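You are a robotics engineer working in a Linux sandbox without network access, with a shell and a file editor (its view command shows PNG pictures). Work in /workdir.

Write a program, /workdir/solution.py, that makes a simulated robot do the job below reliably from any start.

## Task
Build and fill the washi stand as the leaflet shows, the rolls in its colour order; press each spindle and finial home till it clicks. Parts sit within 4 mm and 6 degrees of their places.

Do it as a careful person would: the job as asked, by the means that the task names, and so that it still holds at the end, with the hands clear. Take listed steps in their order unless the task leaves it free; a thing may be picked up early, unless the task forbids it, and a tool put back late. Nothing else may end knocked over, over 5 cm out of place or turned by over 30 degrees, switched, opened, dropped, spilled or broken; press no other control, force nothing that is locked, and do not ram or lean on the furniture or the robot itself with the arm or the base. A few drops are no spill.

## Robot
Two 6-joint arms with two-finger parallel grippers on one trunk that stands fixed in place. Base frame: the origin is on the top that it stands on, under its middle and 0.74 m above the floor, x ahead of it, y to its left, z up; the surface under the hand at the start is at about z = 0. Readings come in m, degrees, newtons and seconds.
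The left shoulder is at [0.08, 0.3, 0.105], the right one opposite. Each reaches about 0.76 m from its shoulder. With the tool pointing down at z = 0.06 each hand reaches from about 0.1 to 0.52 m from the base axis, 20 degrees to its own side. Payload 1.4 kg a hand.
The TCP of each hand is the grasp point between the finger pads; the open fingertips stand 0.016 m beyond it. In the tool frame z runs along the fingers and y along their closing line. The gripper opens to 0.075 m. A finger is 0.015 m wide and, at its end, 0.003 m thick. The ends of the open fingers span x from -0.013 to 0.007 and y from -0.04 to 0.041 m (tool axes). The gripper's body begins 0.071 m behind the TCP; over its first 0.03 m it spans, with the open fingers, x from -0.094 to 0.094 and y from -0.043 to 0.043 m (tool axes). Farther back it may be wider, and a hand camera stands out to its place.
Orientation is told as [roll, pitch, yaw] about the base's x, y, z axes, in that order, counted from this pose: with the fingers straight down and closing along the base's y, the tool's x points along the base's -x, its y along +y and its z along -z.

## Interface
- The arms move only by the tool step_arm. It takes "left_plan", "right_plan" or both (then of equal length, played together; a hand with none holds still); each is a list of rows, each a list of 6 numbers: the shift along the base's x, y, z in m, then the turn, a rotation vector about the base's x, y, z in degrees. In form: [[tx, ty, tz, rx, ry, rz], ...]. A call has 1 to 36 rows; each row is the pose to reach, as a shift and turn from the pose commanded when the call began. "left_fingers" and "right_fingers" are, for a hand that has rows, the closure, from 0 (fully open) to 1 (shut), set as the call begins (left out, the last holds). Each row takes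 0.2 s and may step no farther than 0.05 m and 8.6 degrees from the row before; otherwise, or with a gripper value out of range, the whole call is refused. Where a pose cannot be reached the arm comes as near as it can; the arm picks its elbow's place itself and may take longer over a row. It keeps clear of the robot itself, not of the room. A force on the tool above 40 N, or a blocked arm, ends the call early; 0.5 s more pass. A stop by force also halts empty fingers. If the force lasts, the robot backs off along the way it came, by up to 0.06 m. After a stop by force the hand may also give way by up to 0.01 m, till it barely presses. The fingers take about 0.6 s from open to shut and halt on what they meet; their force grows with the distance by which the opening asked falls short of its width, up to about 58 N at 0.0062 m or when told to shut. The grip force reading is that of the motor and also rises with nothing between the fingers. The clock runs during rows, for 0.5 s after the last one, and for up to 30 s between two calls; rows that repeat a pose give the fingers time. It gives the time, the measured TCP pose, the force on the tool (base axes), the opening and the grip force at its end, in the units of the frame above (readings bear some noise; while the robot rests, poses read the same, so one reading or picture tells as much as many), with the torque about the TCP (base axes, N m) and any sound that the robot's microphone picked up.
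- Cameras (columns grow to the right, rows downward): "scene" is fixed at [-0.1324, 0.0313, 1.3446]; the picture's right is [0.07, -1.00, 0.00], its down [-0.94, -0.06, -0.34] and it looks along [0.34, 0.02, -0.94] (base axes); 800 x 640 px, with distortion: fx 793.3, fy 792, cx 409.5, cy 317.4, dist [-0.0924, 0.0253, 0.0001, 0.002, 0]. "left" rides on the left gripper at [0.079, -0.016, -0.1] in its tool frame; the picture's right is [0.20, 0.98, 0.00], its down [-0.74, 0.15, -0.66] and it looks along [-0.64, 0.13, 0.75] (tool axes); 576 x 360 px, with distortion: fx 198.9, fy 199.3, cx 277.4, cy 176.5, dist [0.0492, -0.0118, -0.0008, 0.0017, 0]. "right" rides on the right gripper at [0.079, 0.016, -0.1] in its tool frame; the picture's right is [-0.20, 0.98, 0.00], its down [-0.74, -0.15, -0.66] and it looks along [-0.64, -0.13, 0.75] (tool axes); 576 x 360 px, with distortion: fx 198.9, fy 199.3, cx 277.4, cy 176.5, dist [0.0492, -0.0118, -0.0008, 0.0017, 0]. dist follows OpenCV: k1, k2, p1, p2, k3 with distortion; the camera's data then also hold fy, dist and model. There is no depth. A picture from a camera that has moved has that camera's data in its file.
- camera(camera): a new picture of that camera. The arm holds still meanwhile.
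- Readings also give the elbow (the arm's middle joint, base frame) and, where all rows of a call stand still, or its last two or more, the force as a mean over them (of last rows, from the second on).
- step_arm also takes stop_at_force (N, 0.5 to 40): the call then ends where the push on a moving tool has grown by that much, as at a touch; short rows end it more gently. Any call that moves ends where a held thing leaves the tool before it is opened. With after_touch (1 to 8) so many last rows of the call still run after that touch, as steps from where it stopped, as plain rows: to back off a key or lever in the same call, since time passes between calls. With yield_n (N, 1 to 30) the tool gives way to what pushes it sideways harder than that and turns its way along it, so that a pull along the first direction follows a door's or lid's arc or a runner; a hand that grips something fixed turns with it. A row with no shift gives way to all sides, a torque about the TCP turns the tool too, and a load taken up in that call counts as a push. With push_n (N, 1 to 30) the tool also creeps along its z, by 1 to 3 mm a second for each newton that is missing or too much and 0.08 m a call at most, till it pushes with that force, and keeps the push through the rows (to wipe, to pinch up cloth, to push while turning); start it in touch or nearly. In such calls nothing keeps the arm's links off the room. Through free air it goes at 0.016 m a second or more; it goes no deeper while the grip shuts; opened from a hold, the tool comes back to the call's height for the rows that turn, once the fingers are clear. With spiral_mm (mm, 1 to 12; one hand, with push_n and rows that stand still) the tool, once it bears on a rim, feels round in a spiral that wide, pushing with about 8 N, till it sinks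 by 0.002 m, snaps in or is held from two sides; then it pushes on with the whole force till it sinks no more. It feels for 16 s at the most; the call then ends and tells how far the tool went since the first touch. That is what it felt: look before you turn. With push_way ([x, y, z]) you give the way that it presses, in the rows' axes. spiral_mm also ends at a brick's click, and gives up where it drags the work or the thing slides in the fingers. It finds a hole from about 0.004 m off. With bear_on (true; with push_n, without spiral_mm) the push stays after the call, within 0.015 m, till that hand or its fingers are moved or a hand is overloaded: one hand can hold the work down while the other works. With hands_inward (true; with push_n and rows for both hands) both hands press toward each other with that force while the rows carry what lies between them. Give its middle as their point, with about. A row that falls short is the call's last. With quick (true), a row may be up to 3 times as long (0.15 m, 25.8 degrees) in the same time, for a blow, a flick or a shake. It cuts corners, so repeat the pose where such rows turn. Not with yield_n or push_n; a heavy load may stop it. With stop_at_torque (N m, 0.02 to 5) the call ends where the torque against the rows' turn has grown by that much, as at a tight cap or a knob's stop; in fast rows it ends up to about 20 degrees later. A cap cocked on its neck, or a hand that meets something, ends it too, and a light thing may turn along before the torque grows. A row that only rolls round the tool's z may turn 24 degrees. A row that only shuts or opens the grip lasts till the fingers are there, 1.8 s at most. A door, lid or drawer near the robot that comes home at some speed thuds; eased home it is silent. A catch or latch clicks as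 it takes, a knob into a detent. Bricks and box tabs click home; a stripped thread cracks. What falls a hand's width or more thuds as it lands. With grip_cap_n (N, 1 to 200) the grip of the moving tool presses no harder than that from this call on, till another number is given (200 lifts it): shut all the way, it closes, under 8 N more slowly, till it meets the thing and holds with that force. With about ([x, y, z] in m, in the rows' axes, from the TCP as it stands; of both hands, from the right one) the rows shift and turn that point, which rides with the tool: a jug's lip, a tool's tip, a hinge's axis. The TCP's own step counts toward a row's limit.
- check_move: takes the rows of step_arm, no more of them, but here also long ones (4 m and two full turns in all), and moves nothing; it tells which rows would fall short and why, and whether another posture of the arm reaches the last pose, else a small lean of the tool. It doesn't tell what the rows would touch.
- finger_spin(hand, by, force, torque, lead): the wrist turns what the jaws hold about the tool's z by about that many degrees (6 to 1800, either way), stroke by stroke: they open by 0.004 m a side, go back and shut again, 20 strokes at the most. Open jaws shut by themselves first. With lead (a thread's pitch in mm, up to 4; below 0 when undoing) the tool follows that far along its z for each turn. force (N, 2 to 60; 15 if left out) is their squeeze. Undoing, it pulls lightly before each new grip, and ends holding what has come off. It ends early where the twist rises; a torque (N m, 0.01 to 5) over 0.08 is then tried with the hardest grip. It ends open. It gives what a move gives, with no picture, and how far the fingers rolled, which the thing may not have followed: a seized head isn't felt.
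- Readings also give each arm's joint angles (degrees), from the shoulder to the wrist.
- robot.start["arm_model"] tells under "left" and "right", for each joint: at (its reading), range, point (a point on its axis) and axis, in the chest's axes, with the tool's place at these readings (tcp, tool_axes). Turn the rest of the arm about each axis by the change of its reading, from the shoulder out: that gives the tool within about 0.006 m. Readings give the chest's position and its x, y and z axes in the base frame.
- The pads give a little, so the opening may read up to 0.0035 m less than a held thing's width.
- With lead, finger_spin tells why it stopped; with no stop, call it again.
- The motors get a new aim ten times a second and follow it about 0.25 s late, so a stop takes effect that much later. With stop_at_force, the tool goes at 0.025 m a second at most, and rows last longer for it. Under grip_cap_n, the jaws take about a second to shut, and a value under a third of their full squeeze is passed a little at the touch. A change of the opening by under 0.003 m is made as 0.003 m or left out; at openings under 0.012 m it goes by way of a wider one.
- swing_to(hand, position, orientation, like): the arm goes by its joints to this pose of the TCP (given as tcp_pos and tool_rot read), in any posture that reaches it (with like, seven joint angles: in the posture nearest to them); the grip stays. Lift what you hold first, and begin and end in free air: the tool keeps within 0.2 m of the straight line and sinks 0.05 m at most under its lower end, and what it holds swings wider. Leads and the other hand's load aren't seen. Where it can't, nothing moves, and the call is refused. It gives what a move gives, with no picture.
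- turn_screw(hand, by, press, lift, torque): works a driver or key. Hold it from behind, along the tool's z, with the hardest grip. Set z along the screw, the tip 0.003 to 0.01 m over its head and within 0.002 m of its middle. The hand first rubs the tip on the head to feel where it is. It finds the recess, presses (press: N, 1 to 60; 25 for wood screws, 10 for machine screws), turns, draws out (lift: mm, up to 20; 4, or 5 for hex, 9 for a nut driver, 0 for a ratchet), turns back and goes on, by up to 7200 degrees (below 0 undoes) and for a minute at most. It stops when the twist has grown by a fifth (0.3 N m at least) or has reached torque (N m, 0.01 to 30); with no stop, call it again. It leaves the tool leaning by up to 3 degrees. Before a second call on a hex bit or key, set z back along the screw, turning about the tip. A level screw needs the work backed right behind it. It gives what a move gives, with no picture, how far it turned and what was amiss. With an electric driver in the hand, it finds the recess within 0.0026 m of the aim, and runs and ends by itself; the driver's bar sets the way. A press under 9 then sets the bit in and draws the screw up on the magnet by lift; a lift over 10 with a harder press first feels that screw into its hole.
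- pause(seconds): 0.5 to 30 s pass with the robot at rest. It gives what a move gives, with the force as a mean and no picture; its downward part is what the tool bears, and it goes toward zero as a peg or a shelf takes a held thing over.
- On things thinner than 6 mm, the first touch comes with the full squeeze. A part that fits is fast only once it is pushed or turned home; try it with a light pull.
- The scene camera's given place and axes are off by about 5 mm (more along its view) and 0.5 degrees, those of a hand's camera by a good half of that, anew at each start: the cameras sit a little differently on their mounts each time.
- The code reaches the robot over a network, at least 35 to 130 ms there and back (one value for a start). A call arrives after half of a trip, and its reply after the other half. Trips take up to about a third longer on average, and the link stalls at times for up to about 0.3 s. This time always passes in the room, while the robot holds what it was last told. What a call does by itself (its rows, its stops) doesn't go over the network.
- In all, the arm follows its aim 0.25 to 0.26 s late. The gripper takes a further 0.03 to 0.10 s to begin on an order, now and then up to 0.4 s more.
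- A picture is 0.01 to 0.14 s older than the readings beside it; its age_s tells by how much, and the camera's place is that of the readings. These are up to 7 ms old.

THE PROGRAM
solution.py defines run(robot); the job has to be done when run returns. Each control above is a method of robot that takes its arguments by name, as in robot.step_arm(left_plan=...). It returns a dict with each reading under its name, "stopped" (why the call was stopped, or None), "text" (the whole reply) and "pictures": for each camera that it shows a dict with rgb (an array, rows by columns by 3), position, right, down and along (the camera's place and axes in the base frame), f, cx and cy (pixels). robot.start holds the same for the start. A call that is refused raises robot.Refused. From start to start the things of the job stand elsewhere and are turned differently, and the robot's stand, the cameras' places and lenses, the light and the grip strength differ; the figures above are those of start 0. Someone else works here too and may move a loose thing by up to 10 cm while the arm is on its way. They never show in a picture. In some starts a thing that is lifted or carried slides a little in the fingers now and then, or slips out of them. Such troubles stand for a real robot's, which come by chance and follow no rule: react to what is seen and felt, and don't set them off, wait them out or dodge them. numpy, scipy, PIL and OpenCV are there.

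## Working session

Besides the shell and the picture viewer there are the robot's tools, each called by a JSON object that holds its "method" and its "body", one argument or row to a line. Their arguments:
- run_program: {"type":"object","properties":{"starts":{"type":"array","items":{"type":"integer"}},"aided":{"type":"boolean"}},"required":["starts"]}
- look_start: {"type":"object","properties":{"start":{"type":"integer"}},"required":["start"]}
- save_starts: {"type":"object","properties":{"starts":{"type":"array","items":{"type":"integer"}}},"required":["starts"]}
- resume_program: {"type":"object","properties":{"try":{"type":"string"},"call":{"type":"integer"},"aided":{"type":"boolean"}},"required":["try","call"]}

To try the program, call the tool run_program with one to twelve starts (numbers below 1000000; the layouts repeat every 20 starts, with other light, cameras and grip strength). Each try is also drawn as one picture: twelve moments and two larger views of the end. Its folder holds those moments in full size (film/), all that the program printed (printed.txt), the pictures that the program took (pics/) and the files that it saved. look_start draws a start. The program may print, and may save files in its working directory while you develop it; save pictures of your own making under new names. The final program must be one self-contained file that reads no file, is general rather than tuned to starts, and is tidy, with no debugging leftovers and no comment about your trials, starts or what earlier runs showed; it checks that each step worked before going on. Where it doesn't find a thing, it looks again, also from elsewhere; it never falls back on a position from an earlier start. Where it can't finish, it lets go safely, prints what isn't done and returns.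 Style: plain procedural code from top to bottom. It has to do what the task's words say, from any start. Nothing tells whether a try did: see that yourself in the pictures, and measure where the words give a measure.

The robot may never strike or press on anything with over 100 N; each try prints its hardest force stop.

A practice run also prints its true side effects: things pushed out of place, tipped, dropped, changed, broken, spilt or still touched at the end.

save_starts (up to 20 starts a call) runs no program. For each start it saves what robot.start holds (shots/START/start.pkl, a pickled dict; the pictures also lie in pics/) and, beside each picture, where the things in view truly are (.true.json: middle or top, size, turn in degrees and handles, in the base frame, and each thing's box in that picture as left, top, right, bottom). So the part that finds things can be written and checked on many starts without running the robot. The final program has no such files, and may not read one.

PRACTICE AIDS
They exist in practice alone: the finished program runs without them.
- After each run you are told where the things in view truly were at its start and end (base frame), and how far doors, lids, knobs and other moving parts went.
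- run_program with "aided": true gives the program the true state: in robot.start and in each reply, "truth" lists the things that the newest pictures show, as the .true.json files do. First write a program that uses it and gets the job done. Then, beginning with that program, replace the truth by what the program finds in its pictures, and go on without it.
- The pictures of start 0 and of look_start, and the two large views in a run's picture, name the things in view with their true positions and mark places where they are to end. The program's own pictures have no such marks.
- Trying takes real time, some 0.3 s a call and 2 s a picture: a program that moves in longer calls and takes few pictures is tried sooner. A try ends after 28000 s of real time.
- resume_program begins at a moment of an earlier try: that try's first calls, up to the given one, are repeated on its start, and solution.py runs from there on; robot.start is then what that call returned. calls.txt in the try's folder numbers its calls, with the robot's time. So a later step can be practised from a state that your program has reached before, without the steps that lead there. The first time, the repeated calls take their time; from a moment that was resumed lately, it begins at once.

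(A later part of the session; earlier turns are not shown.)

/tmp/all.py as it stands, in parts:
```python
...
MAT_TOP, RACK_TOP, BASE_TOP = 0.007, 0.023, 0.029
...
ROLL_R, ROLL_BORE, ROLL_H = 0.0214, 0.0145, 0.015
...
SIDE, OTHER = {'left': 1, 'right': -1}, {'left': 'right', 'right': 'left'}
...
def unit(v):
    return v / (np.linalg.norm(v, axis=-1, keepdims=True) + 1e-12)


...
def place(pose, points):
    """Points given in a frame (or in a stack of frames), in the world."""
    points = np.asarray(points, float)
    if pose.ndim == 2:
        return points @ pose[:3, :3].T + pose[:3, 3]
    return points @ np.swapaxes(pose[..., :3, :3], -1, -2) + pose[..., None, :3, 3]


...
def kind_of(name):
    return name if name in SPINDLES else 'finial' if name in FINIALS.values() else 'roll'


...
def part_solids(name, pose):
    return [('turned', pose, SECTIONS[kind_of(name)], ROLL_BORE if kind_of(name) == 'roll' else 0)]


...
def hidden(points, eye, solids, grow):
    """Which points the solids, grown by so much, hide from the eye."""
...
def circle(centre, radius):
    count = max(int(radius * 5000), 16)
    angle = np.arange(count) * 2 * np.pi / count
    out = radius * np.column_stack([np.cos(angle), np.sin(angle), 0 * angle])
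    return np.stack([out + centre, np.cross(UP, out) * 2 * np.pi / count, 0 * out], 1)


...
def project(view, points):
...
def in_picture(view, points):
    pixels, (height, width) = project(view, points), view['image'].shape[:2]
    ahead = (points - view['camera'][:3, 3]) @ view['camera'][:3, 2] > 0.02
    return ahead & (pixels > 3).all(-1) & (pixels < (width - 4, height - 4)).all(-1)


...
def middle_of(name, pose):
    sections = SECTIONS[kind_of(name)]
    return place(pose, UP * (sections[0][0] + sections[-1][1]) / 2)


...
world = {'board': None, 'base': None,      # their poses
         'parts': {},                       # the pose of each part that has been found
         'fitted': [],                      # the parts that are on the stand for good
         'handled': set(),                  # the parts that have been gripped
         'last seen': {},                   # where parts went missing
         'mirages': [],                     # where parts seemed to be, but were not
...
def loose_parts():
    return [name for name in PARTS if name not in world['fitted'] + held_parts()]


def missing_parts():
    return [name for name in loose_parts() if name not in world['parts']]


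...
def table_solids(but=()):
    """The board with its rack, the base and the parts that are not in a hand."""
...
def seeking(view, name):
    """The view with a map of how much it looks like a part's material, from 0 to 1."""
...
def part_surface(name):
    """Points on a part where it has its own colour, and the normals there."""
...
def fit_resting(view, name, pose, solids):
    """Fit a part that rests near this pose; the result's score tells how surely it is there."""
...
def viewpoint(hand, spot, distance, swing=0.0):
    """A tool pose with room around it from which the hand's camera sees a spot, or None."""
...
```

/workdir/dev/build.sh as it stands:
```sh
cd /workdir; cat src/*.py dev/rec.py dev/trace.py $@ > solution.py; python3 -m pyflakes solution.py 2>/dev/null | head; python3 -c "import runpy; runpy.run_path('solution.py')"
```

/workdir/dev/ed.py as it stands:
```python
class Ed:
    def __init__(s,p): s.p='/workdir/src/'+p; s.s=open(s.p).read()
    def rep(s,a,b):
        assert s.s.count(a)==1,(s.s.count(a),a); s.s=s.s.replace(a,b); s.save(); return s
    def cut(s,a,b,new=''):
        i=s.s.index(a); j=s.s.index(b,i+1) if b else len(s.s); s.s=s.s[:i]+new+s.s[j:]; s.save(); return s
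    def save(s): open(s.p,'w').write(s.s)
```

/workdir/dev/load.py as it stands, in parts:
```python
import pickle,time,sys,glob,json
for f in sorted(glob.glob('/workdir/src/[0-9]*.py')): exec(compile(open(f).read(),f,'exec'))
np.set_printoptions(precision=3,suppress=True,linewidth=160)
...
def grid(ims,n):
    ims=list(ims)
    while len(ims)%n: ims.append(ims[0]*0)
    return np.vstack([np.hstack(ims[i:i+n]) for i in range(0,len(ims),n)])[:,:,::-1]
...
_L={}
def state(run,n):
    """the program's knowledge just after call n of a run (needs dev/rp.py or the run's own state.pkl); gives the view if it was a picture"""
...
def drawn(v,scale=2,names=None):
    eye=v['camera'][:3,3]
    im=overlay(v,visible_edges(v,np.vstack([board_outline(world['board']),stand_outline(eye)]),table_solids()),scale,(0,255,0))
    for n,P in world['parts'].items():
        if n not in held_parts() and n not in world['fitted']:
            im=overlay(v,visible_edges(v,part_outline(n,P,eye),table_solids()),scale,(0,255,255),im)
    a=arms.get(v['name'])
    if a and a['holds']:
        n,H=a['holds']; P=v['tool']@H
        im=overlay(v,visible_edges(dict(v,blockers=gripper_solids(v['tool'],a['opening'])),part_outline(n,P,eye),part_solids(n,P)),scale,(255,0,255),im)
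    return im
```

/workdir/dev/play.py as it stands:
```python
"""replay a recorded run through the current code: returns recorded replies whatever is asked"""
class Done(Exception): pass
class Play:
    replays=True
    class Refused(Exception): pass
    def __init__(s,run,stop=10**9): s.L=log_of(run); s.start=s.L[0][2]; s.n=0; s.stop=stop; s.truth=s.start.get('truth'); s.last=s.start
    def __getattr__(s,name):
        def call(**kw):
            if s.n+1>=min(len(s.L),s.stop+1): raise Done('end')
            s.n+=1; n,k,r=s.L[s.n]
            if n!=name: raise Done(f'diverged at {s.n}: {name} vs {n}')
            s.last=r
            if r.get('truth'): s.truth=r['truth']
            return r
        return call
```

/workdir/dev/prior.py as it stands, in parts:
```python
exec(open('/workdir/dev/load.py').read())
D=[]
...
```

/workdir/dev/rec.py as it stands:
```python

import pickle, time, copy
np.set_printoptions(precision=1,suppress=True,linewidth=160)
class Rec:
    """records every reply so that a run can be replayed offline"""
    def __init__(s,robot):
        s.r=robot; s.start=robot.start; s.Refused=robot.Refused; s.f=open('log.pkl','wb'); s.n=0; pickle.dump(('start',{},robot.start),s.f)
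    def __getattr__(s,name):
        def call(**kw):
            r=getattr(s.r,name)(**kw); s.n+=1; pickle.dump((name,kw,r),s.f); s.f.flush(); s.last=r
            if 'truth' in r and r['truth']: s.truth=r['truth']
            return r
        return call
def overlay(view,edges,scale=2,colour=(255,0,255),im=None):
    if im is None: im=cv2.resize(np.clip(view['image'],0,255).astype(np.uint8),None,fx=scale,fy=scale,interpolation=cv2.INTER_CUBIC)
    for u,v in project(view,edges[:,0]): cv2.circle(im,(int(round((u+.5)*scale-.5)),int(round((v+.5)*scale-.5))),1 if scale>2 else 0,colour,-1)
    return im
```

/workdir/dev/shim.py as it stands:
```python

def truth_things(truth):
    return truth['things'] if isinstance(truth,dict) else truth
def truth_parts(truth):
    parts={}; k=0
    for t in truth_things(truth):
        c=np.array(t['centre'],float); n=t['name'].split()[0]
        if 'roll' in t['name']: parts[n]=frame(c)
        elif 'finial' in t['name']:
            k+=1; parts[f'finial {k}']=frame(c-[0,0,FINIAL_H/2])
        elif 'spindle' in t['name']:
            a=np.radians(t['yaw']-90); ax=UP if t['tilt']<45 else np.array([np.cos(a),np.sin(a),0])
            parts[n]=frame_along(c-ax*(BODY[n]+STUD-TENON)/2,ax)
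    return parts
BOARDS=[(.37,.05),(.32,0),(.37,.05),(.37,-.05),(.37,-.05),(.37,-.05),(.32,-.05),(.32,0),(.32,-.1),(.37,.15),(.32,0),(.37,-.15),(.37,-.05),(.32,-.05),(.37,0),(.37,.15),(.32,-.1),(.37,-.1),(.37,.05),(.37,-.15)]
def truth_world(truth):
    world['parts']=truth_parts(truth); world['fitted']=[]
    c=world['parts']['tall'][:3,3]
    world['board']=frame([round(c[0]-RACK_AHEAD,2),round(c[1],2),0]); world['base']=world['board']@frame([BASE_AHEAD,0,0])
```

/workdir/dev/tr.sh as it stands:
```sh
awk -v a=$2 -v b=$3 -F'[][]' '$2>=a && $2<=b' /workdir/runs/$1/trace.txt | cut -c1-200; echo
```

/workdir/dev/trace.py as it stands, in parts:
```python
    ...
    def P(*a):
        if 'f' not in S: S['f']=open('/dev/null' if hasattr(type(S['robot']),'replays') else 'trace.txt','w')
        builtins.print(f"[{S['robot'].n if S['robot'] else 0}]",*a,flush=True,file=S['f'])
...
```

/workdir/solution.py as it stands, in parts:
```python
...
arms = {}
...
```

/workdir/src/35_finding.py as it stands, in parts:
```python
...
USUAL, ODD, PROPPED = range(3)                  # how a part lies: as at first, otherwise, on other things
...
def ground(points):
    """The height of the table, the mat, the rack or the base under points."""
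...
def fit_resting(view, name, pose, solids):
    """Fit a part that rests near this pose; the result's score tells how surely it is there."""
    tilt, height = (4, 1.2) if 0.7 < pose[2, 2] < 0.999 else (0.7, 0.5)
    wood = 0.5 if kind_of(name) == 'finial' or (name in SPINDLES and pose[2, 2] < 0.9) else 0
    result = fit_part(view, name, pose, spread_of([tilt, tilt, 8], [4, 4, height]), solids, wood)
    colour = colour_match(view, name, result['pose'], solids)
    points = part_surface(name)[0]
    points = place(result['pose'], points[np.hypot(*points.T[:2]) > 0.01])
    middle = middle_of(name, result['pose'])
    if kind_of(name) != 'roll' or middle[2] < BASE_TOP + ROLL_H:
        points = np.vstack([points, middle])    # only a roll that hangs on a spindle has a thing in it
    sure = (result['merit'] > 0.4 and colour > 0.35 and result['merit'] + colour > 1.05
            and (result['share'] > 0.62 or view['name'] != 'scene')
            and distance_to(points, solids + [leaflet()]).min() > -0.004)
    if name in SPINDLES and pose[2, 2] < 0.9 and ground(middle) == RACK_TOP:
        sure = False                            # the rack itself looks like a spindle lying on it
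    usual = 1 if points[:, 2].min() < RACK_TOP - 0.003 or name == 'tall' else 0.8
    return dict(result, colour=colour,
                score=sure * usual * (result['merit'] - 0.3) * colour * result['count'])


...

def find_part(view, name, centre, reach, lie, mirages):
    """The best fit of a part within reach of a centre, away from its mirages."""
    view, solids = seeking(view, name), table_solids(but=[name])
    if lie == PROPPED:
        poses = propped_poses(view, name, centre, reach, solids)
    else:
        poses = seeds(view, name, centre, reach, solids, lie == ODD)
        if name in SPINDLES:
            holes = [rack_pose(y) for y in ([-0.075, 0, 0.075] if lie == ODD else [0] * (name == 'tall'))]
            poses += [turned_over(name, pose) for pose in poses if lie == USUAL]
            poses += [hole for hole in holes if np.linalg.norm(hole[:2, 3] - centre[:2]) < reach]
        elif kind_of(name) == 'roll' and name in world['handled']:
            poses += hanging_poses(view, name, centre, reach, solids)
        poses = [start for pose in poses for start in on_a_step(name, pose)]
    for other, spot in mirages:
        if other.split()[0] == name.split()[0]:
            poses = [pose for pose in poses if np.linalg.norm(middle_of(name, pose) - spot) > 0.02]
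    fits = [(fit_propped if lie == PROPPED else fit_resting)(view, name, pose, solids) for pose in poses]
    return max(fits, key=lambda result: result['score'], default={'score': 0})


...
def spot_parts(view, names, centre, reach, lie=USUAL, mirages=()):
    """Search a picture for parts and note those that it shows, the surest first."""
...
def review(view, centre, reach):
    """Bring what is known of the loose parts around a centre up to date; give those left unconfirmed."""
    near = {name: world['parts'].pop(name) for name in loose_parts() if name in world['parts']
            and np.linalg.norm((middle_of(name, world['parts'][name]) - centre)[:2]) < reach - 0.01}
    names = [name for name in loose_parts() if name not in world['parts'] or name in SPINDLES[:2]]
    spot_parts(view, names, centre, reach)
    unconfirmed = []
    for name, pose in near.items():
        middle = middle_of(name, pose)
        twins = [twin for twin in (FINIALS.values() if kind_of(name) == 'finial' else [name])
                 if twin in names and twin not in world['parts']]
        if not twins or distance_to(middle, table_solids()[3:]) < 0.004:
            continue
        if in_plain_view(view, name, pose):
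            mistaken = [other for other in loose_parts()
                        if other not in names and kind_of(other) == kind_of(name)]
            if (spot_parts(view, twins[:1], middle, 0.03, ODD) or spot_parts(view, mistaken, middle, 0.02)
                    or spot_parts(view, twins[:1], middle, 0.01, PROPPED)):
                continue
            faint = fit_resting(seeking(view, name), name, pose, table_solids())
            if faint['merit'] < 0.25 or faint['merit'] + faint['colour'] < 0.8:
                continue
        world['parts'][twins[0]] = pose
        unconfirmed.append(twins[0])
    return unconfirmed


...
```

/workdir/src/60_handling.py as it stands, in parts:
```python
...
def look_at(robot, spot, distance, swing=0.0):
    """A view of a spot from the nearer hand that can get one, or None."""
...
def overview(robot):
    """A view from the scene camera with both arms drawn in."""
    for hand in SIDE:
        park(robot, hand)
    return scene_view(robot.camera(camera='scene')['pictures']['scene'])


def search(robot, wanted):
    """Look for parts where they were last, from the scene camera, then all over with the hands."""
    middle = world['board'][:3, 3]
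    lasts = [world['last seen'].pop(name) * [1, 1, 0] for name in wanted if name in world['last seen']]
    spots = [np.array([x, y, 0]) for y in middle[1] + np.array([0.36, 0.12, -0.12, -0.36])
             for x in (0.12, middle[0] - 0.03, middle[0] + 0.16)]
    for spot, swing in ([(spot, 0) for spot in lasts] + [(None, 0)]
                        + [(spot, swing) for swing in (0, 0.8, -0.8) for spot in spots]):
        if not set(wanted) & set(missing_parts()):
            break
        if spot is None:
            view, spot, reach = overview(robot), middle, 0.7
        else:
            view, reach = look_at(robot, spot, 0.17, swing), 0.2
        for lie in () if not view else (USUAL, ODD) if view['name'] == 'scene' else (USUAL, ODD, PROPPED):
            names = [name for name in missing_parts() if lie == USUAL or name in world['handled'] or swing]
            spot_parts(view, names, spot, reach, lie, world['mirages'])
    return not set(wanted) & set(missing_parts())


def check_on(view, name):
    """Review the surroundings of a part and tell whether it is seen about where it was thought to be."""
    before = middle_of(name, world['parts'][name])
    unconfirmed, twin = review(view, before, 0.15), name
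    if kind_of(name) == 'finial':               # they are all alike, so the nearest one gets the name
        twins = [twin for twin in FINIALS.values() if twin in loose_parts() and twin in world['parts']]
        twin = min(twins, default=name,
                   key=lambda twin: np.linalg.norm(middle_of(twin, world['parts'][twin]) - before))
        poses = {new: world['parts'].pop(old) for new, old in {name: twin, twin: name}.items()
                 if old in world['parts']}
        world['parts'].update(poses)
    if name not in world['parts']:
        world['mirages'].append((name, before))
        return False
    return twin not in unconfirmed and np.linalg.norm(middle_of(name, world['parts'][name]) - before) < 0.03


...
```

View /tmp/v.png

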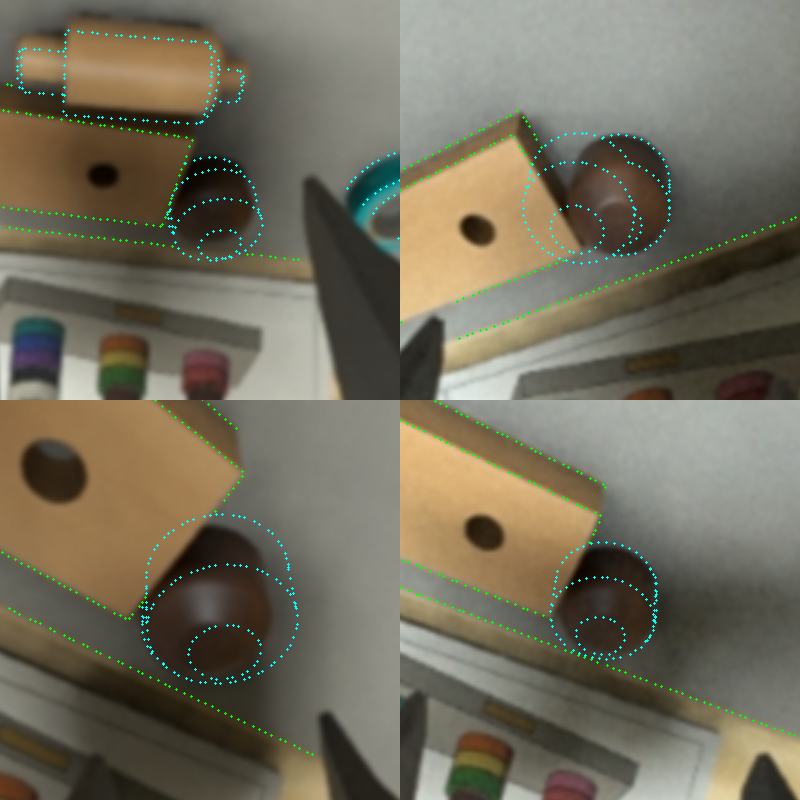

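```bash
cd /workdir; export OMP_NUM_THREADS=1 OPENBLAS_NUM_THREADS=1; cat > /tmp/a.py <<'E'
exec(open('/workdir/dev/load.py').read())
R='041_start201'; state(R,687); P=world['parts']['black']; print(P[:3,3])
ims=[]
L,S=_L[R]
for n in sorted(S):
    if S[n][0] is None or not (n<70 or 476<n<690): continue
    v=state(R,n)
    if n in (68,508,558,599,640): print(n,'ghost',(middle_of('black',world['parts']['black'])*1000).round() if 'black' in world['parts'] else None)
    if n>520 and n<680: continue
    pts=place(P,part_surface('black')[0]); inp=in_picture(v,pts).mean()
    if inp>0.3:
        vis=(in_picture(v,pts)&~hidden(pts,v['camera'][:3,3],v['blockers'],0.002)).mean()
        r=fit_resting(seeking(v,'black'),'black',P,table_solids(but=['black']))
        print(n,v['name'],round(inp,2),round(vis,2),'n',r['count'],'m %.2f c %.2f s %.1f'%(r['merit'],r['colour'],r['score']),(r['step'][3:]*1000).round(1),v.get('settled'))
        if vis>0.5 and len(ims)<8:
            u=project(v,P[None,:3,3])[0].astype(int); im=np.pad(np.clip(v['image'],0,255).astype(np.uint8),((50,50),(50,50),(0,0)))[u[1]:u[1]+100,u[0]:u[0]+100]
            im=cv2.resize(im,None,fx=2,fy=2); cv2.putText(im,str(n),(3,15),0,0.5,(255,255,0)); ims.append(im)
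cv2.imwrite('/tmp/v.png',grid(ims,4))
E
python3 /tmp/a.py
```

```text
Traceback (most recent call last):
  File "/tmp/a.py", line 2, in <module>
    R='041_start201'; state(R,687); P=world['parts']['black']; print(P[:3,3])
                                      ~~~~~~~~~~~~~~^^^^^^^^^
KeyError: 'black'
```

View /tmp/v.png

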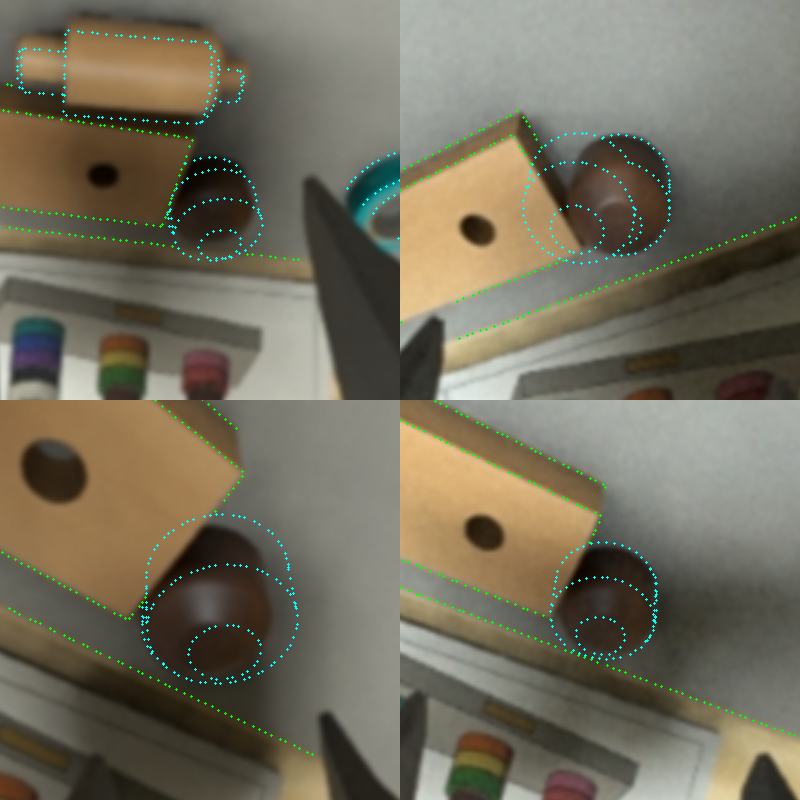

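```bash
cd /workdir; export OMP_NUM_THREADS=1 OPENBLAS_NUM_THREADS=1; sed -i 's/state(R,687)/state(R,691)/; s/n in (68,508,558,599,640)/n in (70,71,510,560,561,601,602,642,643)/' /tmp/a.py; python3 /tmp/a.py; python3 -c "
import pickle
L=pickle.load(open('/workdir/runs/041_start201/log.pkl','rb')); p=L[2]['pictures']['scene']; print(p['position'],p['along'],p['f'])"
```

```text
[ 0.04 -0.16  0.01]
0 scene 1.0 0.88 n 38 m 0.77 c 0.33 s 0.0 [-3.2  6.   0.1] None
3 scene 1.0 0.88 n 38 m 0.77 c 0.32 s 0.0 [-3.3  5.9  0.1] None
18 left 1.0 1.0 n 71 m 0.86 c 0.44 s 17.3 [-3.2 -4.4  0.1] True
24 left 1.0 0.0 n 0 m 0.00 c 0.00 s -0.0 [0. 0. 0.] True
31 scene 1.0 0.88 n 39 m 0.77 c 0.27 s 0.0 [-3.3  6.3  0.1] None
40 left 1.0 0.03 n 0 m 0.00 c 0.00 s -0.0 [0. 0. 0.] True
47 right 1.0 0.0 n 0 m 0.00 c 0.00 s -0.0 [0. 0. 0.] True
68 left 1.0 0.18 n 0 m 0.00 c 0.00 s -0.0 [0. 0. 0.] True
478 scene 1.0 0.88 n 39 m 0.76 c 0.27 s 0.0 [-3.2  6.4  0.1] None
487 left 1.0 0.0 n 0 m 0.00 c 0.00 s -0.0 [0. 0. 0.] True
494 right 1.0 0.0 n 0 m 0.00 c 0.00 s -0.0 [0. 0. 0.] True
510 ghost [103. 269.  22.]
560 ghost [203. 277.  27.]
601 ghost [189. 267.  27.]
642 ghost [215. 294.  27.]
681 left 1.0 0.17 n 0 m 0.00 c 0.02 s -0.0 [0. 0. 0.] True
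687 left 1.0 1.0 n 96 m 0.87 c 0.58 s 31.9 [-0.1 -0.2 -0.1] True
[-0.7952 -1.7517  0.8133] [ 0.4714  0.8227 -0.3178] 793.3
```

View /tmp/v.png

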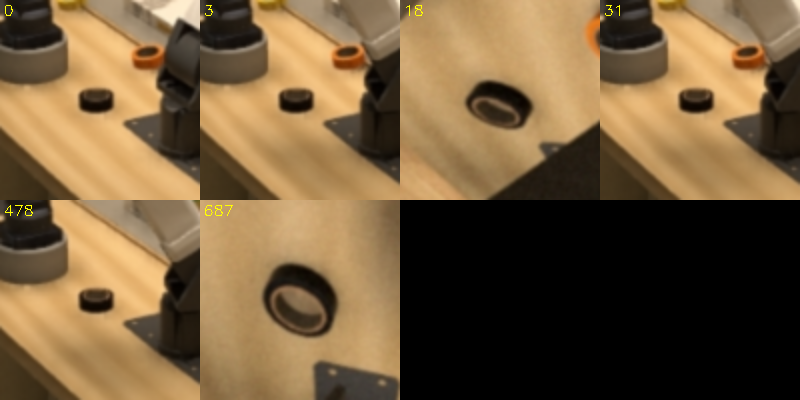

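```bash
cd /workdir; export OMP_NUM_THREADS=1 OPENBLAS_NUM_THREADS=1; sed -n 1,33p runs/041_start208/trace.txt | grep -v look | cut -c1-150; python3 - <<'E'
import sys; sys.path.insert(0,'dev')
from ed import Ed
e=Ed('35_finding.py')
e.rep("""    points = part_surface(name)[0]
    points = place(result['pose'], points[np.hypot(*points.T[:2]) > 0.01])
    middle = middle_of(name, result['pose'])
    if kind_of(name) != 'roll' or middle[2] < BASE_TOP + ROLL_H:
        points = np.vstack([points, middle])    # only a roll that hangs on a spindle has a thing in it
    sure = (result['merit'] > 0.4 and colour > 0.35 and result['merit'] + colour > 1.05
            and (result['share'] > 0.62 or view['name'] != 'scene')
""","""    surface, middle = part_surface(name)[0], middle_of(name, result['pose'])
    points = place(result['pose'], surface[np.hypot(*surface.T[:2]) > 0.01])
    hanging = kind_of(name) == 'roll' and middle[2] > BASE_TOP + ROLL_H
    if not hanging:
        points = np.vstack([points, middle])    # only a roll that hangs on a spindle has a thing in it
    afloat = place(result['pose'], surface)[:, 2].min() - ground(circle(middle, 0.006)[:, 0]).max()
    sure = (result['merit'] > 0.4 and colour > 0.35 and result['merit'] + colour > 1.05
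            and (result['share'] > 0.62 or view['name'] != 'scene') and (hanging or afloat < 0.011)
""")
e.rep('''def find_part(view, name, centre, reach, lie, mirages):''','''def is_double(view, name, pose):
    """Whether a finial in this pose would only be one of the other two, counted twice."""
    eye, middle = view['camera'][:3, 3], middle_of(name, pose)
    others = [solid for other in loose_parts() if other != name and other in world['parts']
              and kind_of(other) == kind_of(name) == 'finial'
              for solid in part_solids(other, world['parts'][other])]
    return hidden(np.array([middle + 0.04 * unit(middle - eye)]), eye, others, 0)[0]


def find_part(view, name, centre, reach, lie, mirages):''')
e.rep("""    return max(fits, key=lambda result: result['score'], default={'score': 0})
""","""    return max((result for result in fits if not is_double(view, name, result['pose'])),
               key=lambda result: result['score'], default={'score': 0})
""")
e.rep("""            if faint['merit'] < 0.25 or faint['merit'] + faint['colour'] < 0.8:
""","""            if (faint['merit'] < 0.25 or faint['merit'] + faint['colour'] < 0.8
                    or is_double(view, twins[0], faint['pose'])):
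""")
e=Ed('60_handling.py')
e.cut("def search(robot, wanted):","def check_on(",'''def search(robot, wanted):
    """Look for parts where they were last, from the scene camera, then all over with the hands.

    Parts that have not been handled are sought in odd poses only in the last round.
    """
    middle, swings = world['board'][:3, 3], (0, 0.8, -0.8, 0.4)
    lasts = [world['last seen'].pop(name) * [1, 1, 0] for name in wanted if name in world['last seen']]
    spots = [np.array([x, y, 0]) for y in middle[1] + np.array([0.36, 0.12, -0.12, -0.36])
             for x in (0.12, middle[0] - 0.03, middle[0] + 0.16)]
    spots += [np.array([0.03, y, 0]) for y in (-0.15, 0.15)]
    for spot, swing in ([(spot, 0) for spot in lasts] + [(None, 0)]
                        + [(spot, swing) for swing in swings for spot in spots]):
        if not set(wanted) & set(missing_parts()):
            break
        if spot is None:
            view, spot, reach = overview(robot), middle, 0.7
        else:
            view, reach = look_at(robot, spot, 0.17, swing), 0.2
        for lie in () if not view else (USUAL, ODD) if view['name'] == 'scene' else (USUAL, ODD, PROPPED):
            names = [name for name in missing_parts()
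                     if lie == USUAL or name in world['handled'] or swing == swings[-1]]
            spot_parts(view, names, spot, reach, lie, world['mirages'])
    return not set(wanted) & set(missing_parts())


''')
E
cat > /tmp/a.py <<'E'
exec(open('/workdir/dev/load.py').read())
R='041_start208'; state(R,87); L,S=_L[R]
fin=lambda:{k[-1]:(middle_of(k,p)*1000).round().tolist() for k,p in world['parts'].items() if 'fin' in k and k not in world['fitted']}
for n in sorted(S):
    if S[n][0] is not None and n<45: state(R,n); print(n,fin())
for n in (41,87,154,334,509,514,533):
    v=state(R,n); u=review(v,np.array([0.428,0.024,0.018]),0.15); print('review',n,u,fin())
state('041_start201',478)
for y in (-0.15,0.15):
    for sw in (0,0.8,-0.8,0.4): print(y,sw,[viewpoint(h,np.array([0.03,y,0]),0.17,sw) is not None for h in SIDE],end='; ')
E
python3 /tmp/a.py
```

```text
[0]    spot scene  13 missing ['pink', 'purple', 'black']
[9]    spot right  ['tall', 'medium', 'short', 'green', 'finial 2'] missing ['pink', 'purple', 'black', 'finial 3']
[9]    spot right  [] missing ['pink', 'purple', 'black', 'finial 3']
[9]    refit 5 m0.67 c0.52 [ -3.6 -11.8  -0.2]
[11]    spot scene  ['pink', 'black'] missing ['purple']
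[13]    spot right  [] missing ['purple']
[22]    spot left  [] missing ['purple']
[24]    spot left  [] missing ['purple']
[26]    spot left  [] missing ['purple']
[28]    spot left  [] missing ['purple']
[30]    spot left  [] missing ['purple']
[32]    spot left  [] missing ['purple']
[35]    spot right  [] missing ['purple']
[37]    spot right  [] missing ['purple']
[39]    spot right  ['purple'] missing []
0 {}
3 {'1': [139.0, 204.0, 16.0], '2': [429.0, 24.0, 19.0], '3': [422.0, 23.0, 35.0]}
5 {'1': [139.0, 204.0, 16.0], '2': [429.0, 24.0, 19.0], '3': [422.0, 23.0, 35.0]}
7 {'1': [139.0, 204.0, 16.0], '2': [429.0, 24.0, 19.0], '3': [422.0, 23.0, 35.0]}
9 {'1': [139.0, 204.0, 16.0], '2': [429.0, 24.0, 19.0], '3': [422.0, 23.0, 35.0]}
11 {'1': [139.0, 204.0, 16.0], '2': [429.0, 26.0, 19.0], '3': [422.0, 23.0, 35.0]}
13 {'1': [139.0, 204.0, 16.0], '2': [429.0, 26.0, 19.0], '3': [422.0, 23.0, 35.0]}
16 {'1': [139.0, 204.0, 16.0], '2': [429.0, 26.0, 19.0], '3': [422.0, 23.0, 35.0]}
18 {'1': [139.0, 204.0, 16.0], '2': [429.0, 26.0, 19.0], '3': [422.0, 23.0, 35.0]}
20 {'1': [139.0, 204.0, 16.0], '2': [429.0, 26.0, 19.0], '3': [422.0, 23.0, 35.0]}
22 {'1': [139.0, 204.0, 16.0], '2': [429.0, 26.0, 19.0], '3': [422.0, 23.0, 35.0]}
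24 {'1': [139.0, 204.0, 16.0], '2': [429.0, 26.0, 19.0], '3': [422.0, 23.0, 35.0]}
26 {'1': [139.0, 204.0, 16.0], '2': [429.0, 26.0, 19.0], '3': [422.0, 23.0, 35.0]}
28 {'1': [139.0, 204.0, 16.0], '2': [429.0, 26.0, 19.0], '3': [422.0, 23.0, 35.0]}
30 {'1': [139.0, 204.0, 16.0], '2': [429.0, 26.0, 19.0], '3': [422.0, 23.0, 35.0]}
32 {'1': [139.0, 204.0, 16.0], '2': [429.0, 26.0, 19.0], '3': [422.0, 23.0, 35.0]}
35 {'1': [139.0, 204.0, 16.0], '2': [429.0, 26.0, 19.0], '3': [422.0, 23.0, 35.0]}
37 {'1': [139.0, 204.0, 16.0], '2': [429.0, 26.0, 19.0], '3': [422.0, 23.0, 35.0]}
39 {'1': [139.0, 204.0, 16.0], '2': [429.0, 26.0, 19.0], '3': [422.0, 23.0, 35.0]}
41 {'1': [139.0, 204.0, 16.0], '2': [429.0, 26.0, 19.0], '3': [422.0, 23.0, 35.0]}
review 41 [] {'1': [139.0, 204.0, 16.0], '2': [429.0, 24.0, 19.0]}
review 87 [] {'1': [139.0, 204.0, 16.0], '2': [429.0, 25.0, 19.0]}
review 154 [] {'1': [139.0, 204.0, 16.0], '2': [428.0, 26.0, 19.0]}
review 334 ['finial 3'] {'1': [139.0, 204.0, 16.0], '2': [429.0, 25.0, 19.0], '3': [416.0, 18.0, 35.0]}
review 509 [] {'2': [429.0, 25.0, 19.0]}
review 514 [] {'2': [428.0, 24.0, 19.0]}
review 533 [] {'2': [428.0, 23.0, 19.0]}
-0.15 0 [True, False]; -0.15 0.8 [True, False]; -0.15 -0.8 [True, False]; -0.15 0.4 [True, False]; 0.15 0 [False, True]; 0.15 0.8 [False, True]; 0.15 -0.8 [False, True]; 0.15 0.4 [False, True]; 
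```

```bash
cd /workdir; export OMP_NUM_THREADS=1 OPENBLAS_NUM_THREADS=1; python3 - <<'E'
import sys; sys.path.insert(0,'dev')
from ed import Ed
Ed('60_handling.py').rep("""        if spot is None:
            view, spot, reach = overview(robot), middle, 0.7
        else:
            view, reach = look_at(robot, spot, 0.17, swing), 0.2
""","""        try:
            view = overview(robot) if spot is None else look_at(robot, spot, 0.17, swing)
        except Failed as why:
            print(f'Searching: {why}')
            continue
        spot, reach = (middle, 0.7) if spot is None else (spot, 0.2)
""")
E
cat dev/survey.py; cat dev/scores.py | head -40; ls /tmp/surv* 2>/dev/null
```

```text
exec(open('/workdir/dev/load.py').read())
import os,traceback
def one(s):
    world.update({'board':None,'base':None,'parts':{},'fitted':[],'handled':set(),'last seen':{},'mirages':[],'bad grips':[],'grey':{}}); world.pop('scene camera',None); arms.clear()
    st=start_of(s); take_readings(st); p=st['pictures']['scene']
    mo=[]
    for h in SIDE:
        fit_mount(make_view(h,st['pictures'][h]),h); mo.append(np.round((arms[h]['mount']-arms[h]['given'])[:3,3]*1000,1).tolist())
    bx,by=BOARDS[s%20]; ok=True; t=time.process_time()
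    try: v=scene_view(p)
    except Failed: ok=False
    err=(world['board'][:2,3]-[bx,by])*1000; yaw=np.degrees(turn_of(world['board'])[2]); berr=(world['base'][:2,3]-[bx+BASE_AHEAD,by])*1000
    R=dict(s=s,cam=np.round(p['position'],2).tolist(),f=round(p['f']),ok=ok,err=err.round().tolist(),yaw=round(yaw,1),mount=mo,wrong=[],n=0)
    if ok:
        spot_parts(v,PARTS,world['board'][:3,3],0.7)
        T=TR[s%20]
        for n,P in world['parts'].items():
            c=middle_of(n,P)[:2]-err/1000
            d=min(np.linalg.norm(middle_of(m,Q)[:2]-c) for m,Q in T.items() if m.split()[0]==n.split()[0]) if any(m.split()[0]==n.split()[0] for m in T) else -1
            if d>0.02: R['wrong'].append((n,round(d*1000)))
        R['n']=len(world['parts'])
    R['t']=round(time.process_time()-t)
    return R
TR={}
for s in sorted(int(x) for x in os.listdir('/workdir/shots')):
    T=truth_parts(json.load(open(f'/workdir/shots/{s}/pics/000_scene.true.json')))
    if len(T)>len(TR.get(s%20,{})): TR[s%20]=T
for s in eval(sys.argv[1]):
    try: print(json.dumps(one(s)),flush=True)
    except Exception: print(json.dumps(dict(s=s,crash=traceback.format_exc()[-300:])),flush=True)
"""scores of true and false finds in the first scene pictures"""
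exec(open('/workdir/dev/load.py').read())
import os
TR={}
for s in sorted(int(x) for x in os.listdir('/workdir/shots')):
    T=truth_parts(json.load(open(f'/workdir/shots/{s}/pics/000_scene.true.json')))
    if len(T)>len(TR.get(s%20,{})): TR[s%20]=T
FP=find_part; last={}
def find_part(view,name,*a):
    last[name]=FP(view,name,*a); return last[name]
def one(s,st):
    world.update({'board':None,'base':None,'parts':{},'fitted':[],'handled':set(),'last seen':{},'mirages':[],'bad grips':[],'grey':{}}); world.pop('scene camera',None); arms.clear()
    take_readings(st); v=scene_view(st['pictures']['scene']); err=world['board'][:2,3]-BOARDS[s%20]
    spot_parts(v,PARTS,world['board'][:3,3],0.7)
    for n,P in world['parts'].items():
        c=middle_of(n,P)[:2]-err; r=last[n]
        d=min([np.linalg.norm(middle_of(m,Q)[:2]-c) for m,Q in TR[s%20].items() if m.split()[0]==n.split()[0]] or [-1])
        print(json.dumps([s,n,round(d*1000),round(float(r['score']),1),round(float(r['merit']),2),round(float(r['colour']),2),int(r['count']),round(float(r['share']),2),c.round(2).tolist()]),flush=True)
for s in eval(sys.argv[1]):
    if isinstance(s,int): one(s,start_of(s))
    else: one(int(s.split('start')[1]),pickle.load(open(f'/workdir/runs/{s}/log.pkl','rb'))[2])
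```

```bash
cd /workdir; bash dev/tr.sh 041_start205 585 690 | grep -v "look\|hold" | cut -c1-140 | head -70
```

```text
[585]   feel 0.006 off [ 1.1  0.4 14.9]
[594]   sink 9 short 6.0 off [-2.5 -0.2 15. ] F [ 2.7 -3.1  3.3]
[595]   feel 0.003 off [-2.4 -0.  15. ]
[596]   feel 0.006 off [-2.7 -0.3 15. ]
[601]   sink 9 short 6.1 off [ 0.  -2.5 15.1] F [-2.2  2.2  0.5]
[602]   feel 0.003 off [-0.9 -2.9 15.4]
[603]   feel 0.006 off [ 0.2 -2.5 15.1]
[612]   sink 9 short 5.9 off [ 2.2 -1.5 14.9] F [ 1.9 -1.1  3.7]
[613]   feel 0.003 off [ 2.1 -1.6 14.9]
[614]   feel 0.006 off [ 1.9 -1.8 15. ]
[623]   sink 9 short 6.1 off [-2.3  0.1 15.1] F [ 1.6 -2.4  2. ]
[624]   feel 0.003 off [-1.7  0.4 15.4]
[625]   feel 0.006 off [-2.9  0.8 14.9]
[632]   sink 9 short 6.2 off [-1.6 -1.2 15.2] F [ 1.  -1.5  2.2]
[633]   feel 0.003 off [-1.8 -1.4 15.2]
[634]   feel 0.006 off [-2.9 -1.4 15.3]
[640]   sink 9 short 1.5 off [-2.7  3.  10.5] F [ 0.1 -1.1  0.5]
[641]   feel 0.003 off [-2.8  3.   9. ]
[642]   feel 0.006 off [-3.1  2.7  8.9]
[643] !! finial 2: it does not go in
[651]    spot left  ['finial 2'] missing []
[651]  plan finial 2 0.99 left at [304.4 154.4  18.7] ax [-0.0, -0.0, 1.0] lean -15 w34 o50 
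[655]    refit 14 m0.59 c0.87 [-0.9  0.5  0.1]
[660]   gripped finial 2 0.0326 off [ 0.7 -0.6  0.5]
[671]   sink 5 short 3.7 off [ 0.5 -0.6  8.7] F [ 0.7 -0.1  1.2]
[672]   feel 0.003 off [ 0.3 -0.6  7. ]
[673]   feel 0.006 off [-0.9 -1.7  7.9]
[678]   sink 4 short 6.5 off [-1.2  0.6 10.2] F [ 2.7 -0.8  2.5]
[679]   feel 0.003 off [ 0.3 -0.5  7.8]
[680]   feel 0.006 off [ 0.5 -0.4  3.8]
[681]   sink 2 short 0.1 off [ 0.2 -0.7  2.1] F [ 1.4 -1.1  0.9]
[686]    in place finial 2 True 61 m0.86 [-0.   0.4  0.6] c0.91
```

```bash
cd /workdir; bash dev/tr.sh 041_start205 528 586 | cut -c1-140 | head -60; grep -c "feel" runs/041_start2*/trace.txt | tr '\n' ' '
```

```text
[531]   sink 9 short 5.5 off [-0.2  0.1 14.5] F [ 1.9 -1.8  2.7]
[532]   feel 0.003 off [-0.3  0.4 14.5]
[533]   feel 0.006 off [-2.   1.4 14.1]
[535]    look l 610/0.78 0.4d 1.2mm stand 215/0.85 
[535]    hold 80 m0.53/0.56 s0.64 shift 0.2
[537]   sink 9 short 5.3 off [-0.9  1.  14.3] F [ 1.5 -2.   3.5]
[538]   feel 0.003 off [-0.7  1.2 14.3]
[539]   feel 0.006 off [-0.8  0.6 14.4]
[541]    look l 597/0.78 0.3d 1.0mm stand 208/0.83 
[541]    hold 80 m0.52/0.57 s0.62 shift 0.3
[544]   sink 9 short 5.8 off [ 1.4 -1.4 14.8] F [ 2.2 -3.8  5.7]
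[545]   feel 0.003 off [ 2.3 -1.1 14.8]
[546]   feel 0.006 off [ 2.1 -1.3 14.9]
[548]    look l 609/0.77 0.4d 0.8mm stand 210/0.86 
[548]    hold 79 m0.53/0.54 s0.58 shift 0.2
[555]   sink 9 short 5.6 off [ 1.   1.3 14.6] F [ 1.7 -2.2  4.3]
[556]   feel 0.003 off [ 0.8  1.2 14.6]
[557]   feel 0.006 off [ 0.7  1.1 14.5]
[559]    look l 601/0.79 0.4d 1.2mm stand 211/0.84 
[559]    hold 79 m0.53/0.55 s0.58 shift 0.2
[561]   sink 9 short 5.4 off [-1.   1.8 14.4] F [ 2.2 -2.5  4. ]
[562]   feel 0.003 off [-0.7  2.  14.4]
[563]   feel 0.006 off [-1.2  1.6 14.4]
[565]    look l 589/0.79 0.3d 1.0mm stand 195/0.85 
[565]    hold 78 m0.56/0.51 s0.67 shift 0.2
[572]   sink 9 short 6.5 off [ 0.  -2.9 15.5] F [ 2.6 -4.7  3.6]
[573]   feel 0.003 off [ 0.3 -1.8 15.2]
[574]   feel 0.006 off [-1.  -3.5 15.6]
[576]    look l 604/0.77 0.3d 1.0mm stand 208/0.84 
[576]    hold 79 m0.53/0.53 s0.68 shift 0.2
[583]   sink 9 short 5.8 off [ 1.1  0.9 14.8] F [ 1.  -2.6  4.2]
[584]   feel 0.003 off [ 0.9  0.7 14.9]
[585]   feel 0.006 off [ 1.1  0.4 14.9]

runs/041_start200/trace.txt:6 runs/041_start201/trace.txt:12 runs/041_start202/trace.txt:10 runs/041_start203/trace.txt:13 runs/041_start204/trace.txt:8 runs/041_start205/trace.txt:40 runs/041_start206/trace.txt:10 runs/041_start207/trace.txt:5 runs/041_start208/trace.txt:6 runs/041_start209/trace.txt:5 runs/041_start210/trace.txt:8 runs/041_start211/trace.txt:12 
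```

```bash
cd /workdir; export OMP_NUM_THREADS=1 OPENBLAS_NUM_THREADS=1; sed "s#/workdir/src/#/workdir/dev/bak/src_039/#" dev/load.py > /tmp/load_old.py; sed "s#/workdir/dev/load.py#/tmp/load_old.py#" dev/survey.py > /tmp/survey_old.py; (python3 dev/survey.py "range(1000,1040)" > /tmp/sv_new.txt & python3 /tmp/survey_old.py "range(1000,1040)" > /tmp/sv_old.txt; wait); python3 - <<'E'
import json
A=[json.loads(l) for l in open('/tmp/sv_old.txt')]; B=[json.loads(l) for l in open('/tmp/sv_new.txt')]
for a,b in zip(A,B):
    if a.get('n')!=b.get('n') or a.get('wrong')!=b.get('wrong') or 'crash' in b: print(a['s'],a.get('n'),a.get('wrong'),'->',b.get('n'),b.get('wrong'),b.get('crash',''))
print(len(A),len(B),sum(a.get('n',0) for a in A),sum(a.get('n',0) for a in B),[ (b['s'],b['wrong']) for b in B if b.get('wrong')])
E
```

```text
1028 14 [] -> 13 [] 
40 40 522 521 [(1030, [['yellow', 20]])]
```

```bash
cd /workdir; export OMP_NUM_THREADS=1 OPENBLAS_NUM_THREADS=1; bash dev/tr.sh 041_start205 505 531 | cut -c1-140; python3 dev/rp.py runs/041_start205/solution.py 041_start205 670; cat > /tmp/a.py <<'E'
exec(open('/workdir/dev/load.py').read())
R='041_start205'; state(R,535); L,S=_L[R]; ims=[]
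ns=[n for n in sorted(S) if S[n][0] is not None and (512<n<537 or 660<n<670) and S[n][2].get(S[n][0]['name'],{}).get('holds')]
for n in ns[:3]+ns[-3:]:
    v=state(R,n); h=v['name']; name,H=arms[h]['holds']; print(n,h,(H[:3,3]*1000).round(1),H[:3,2].round(2))
    im=drawn(v,4); u=(project(v,middle_of(name,v['tool']@H)[None])[0]*4).astype(int); im=np.pad(im,((160,160),(160,160),(0,0)))
    ims.append(np.clip(im[u[1]:u[1]+320,u[0]:u[0]+320]*1.5,0,255).astype(np.uint8))
cv2.imwrite('/tmp/v.png',grid(ims,3))
E
python3 /tmp/a.py
```

```text
[506]    look l 203/0.85 0.7d 2.6mm stand 19/0.83 
[506]    hold 79 m0.51/0.60 s0.44 shift 2.2
[508]    look l 619/0.76 0.5d 1.4mm stand 219/0.84 
[508]    hold 79 m0.54/0.54 s0.49 shift 0.7
[515]    look l 601/0.76 0.3d 0.9mm stand 205/0.85 
[515]    hold 80 m0.53/0.57 s0.55 shift 0.3
[522]   sink 5 short 9.1 off [ 0.  -0.4 14.1] F [ 0.7 -0.6  6.5]
[523]   feel 0.003 off [ 0.2 -0.3 14. ]
[524]   feel 0.006 off [-0.3 -0.7 14.1]
[526]    look l 583/0.74 0.3d 1.2mm stand 188/0.82 
[526]    hold 80 m0.60/0.56 s0.71 shift 0.3
[531]   sink 9 short 5.5 off [-0.2  0.1 14.5] F [ 1.9 -1.8  2.7]

end
515 left [ 0.9 -0.3 21.6] [-0.21  0.   -0.98]
526 left [ 0.8 -0.4 21.4] [-0.2   0.   -0.98]
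535 left [ 0.9 -0.4 21.2] [-0.2   0.01 -0.98]
662 left [-5.   0.3 20.4] [ 0.27 -0.   -0.96]
665 left [-5.1  0.3 20. ] [ 0.28 -0.   -0.96]
668 left [-5.2  0.2 19.8] [ 0.28 -0.   -0.96]
```

View /tmp/v.png

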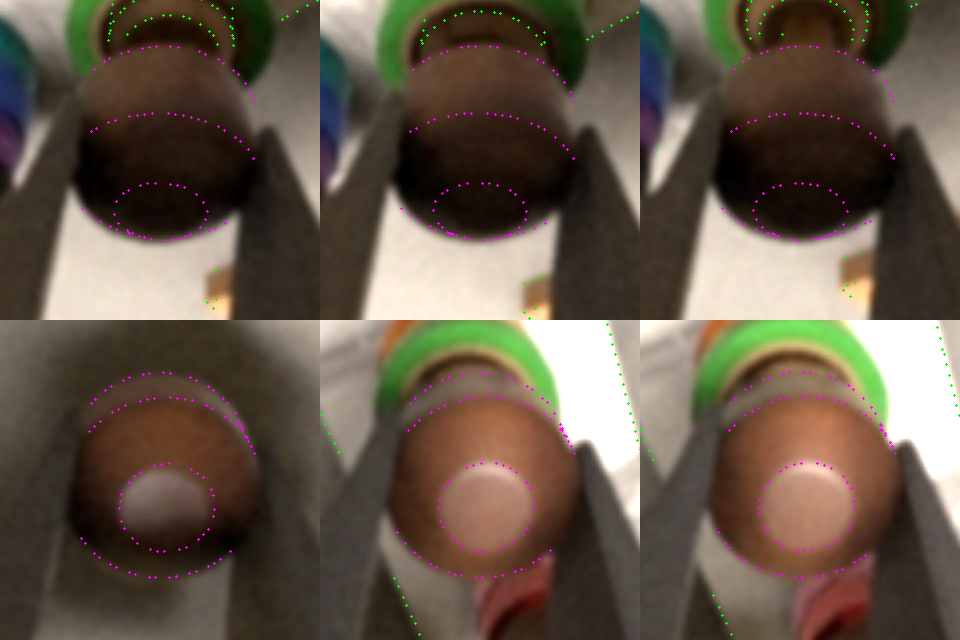

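```bash
cd /workdir; cat src/*.py > /tmp/all.py; python3 dev/lint.py /tmp/all.py; mkdir -p dev/bak/src_042 && cp src/*.py dev/bak/src_042/; bash dev/build.sh
```

```text
unused [] dups []
blank runs 0 lines 2116
```

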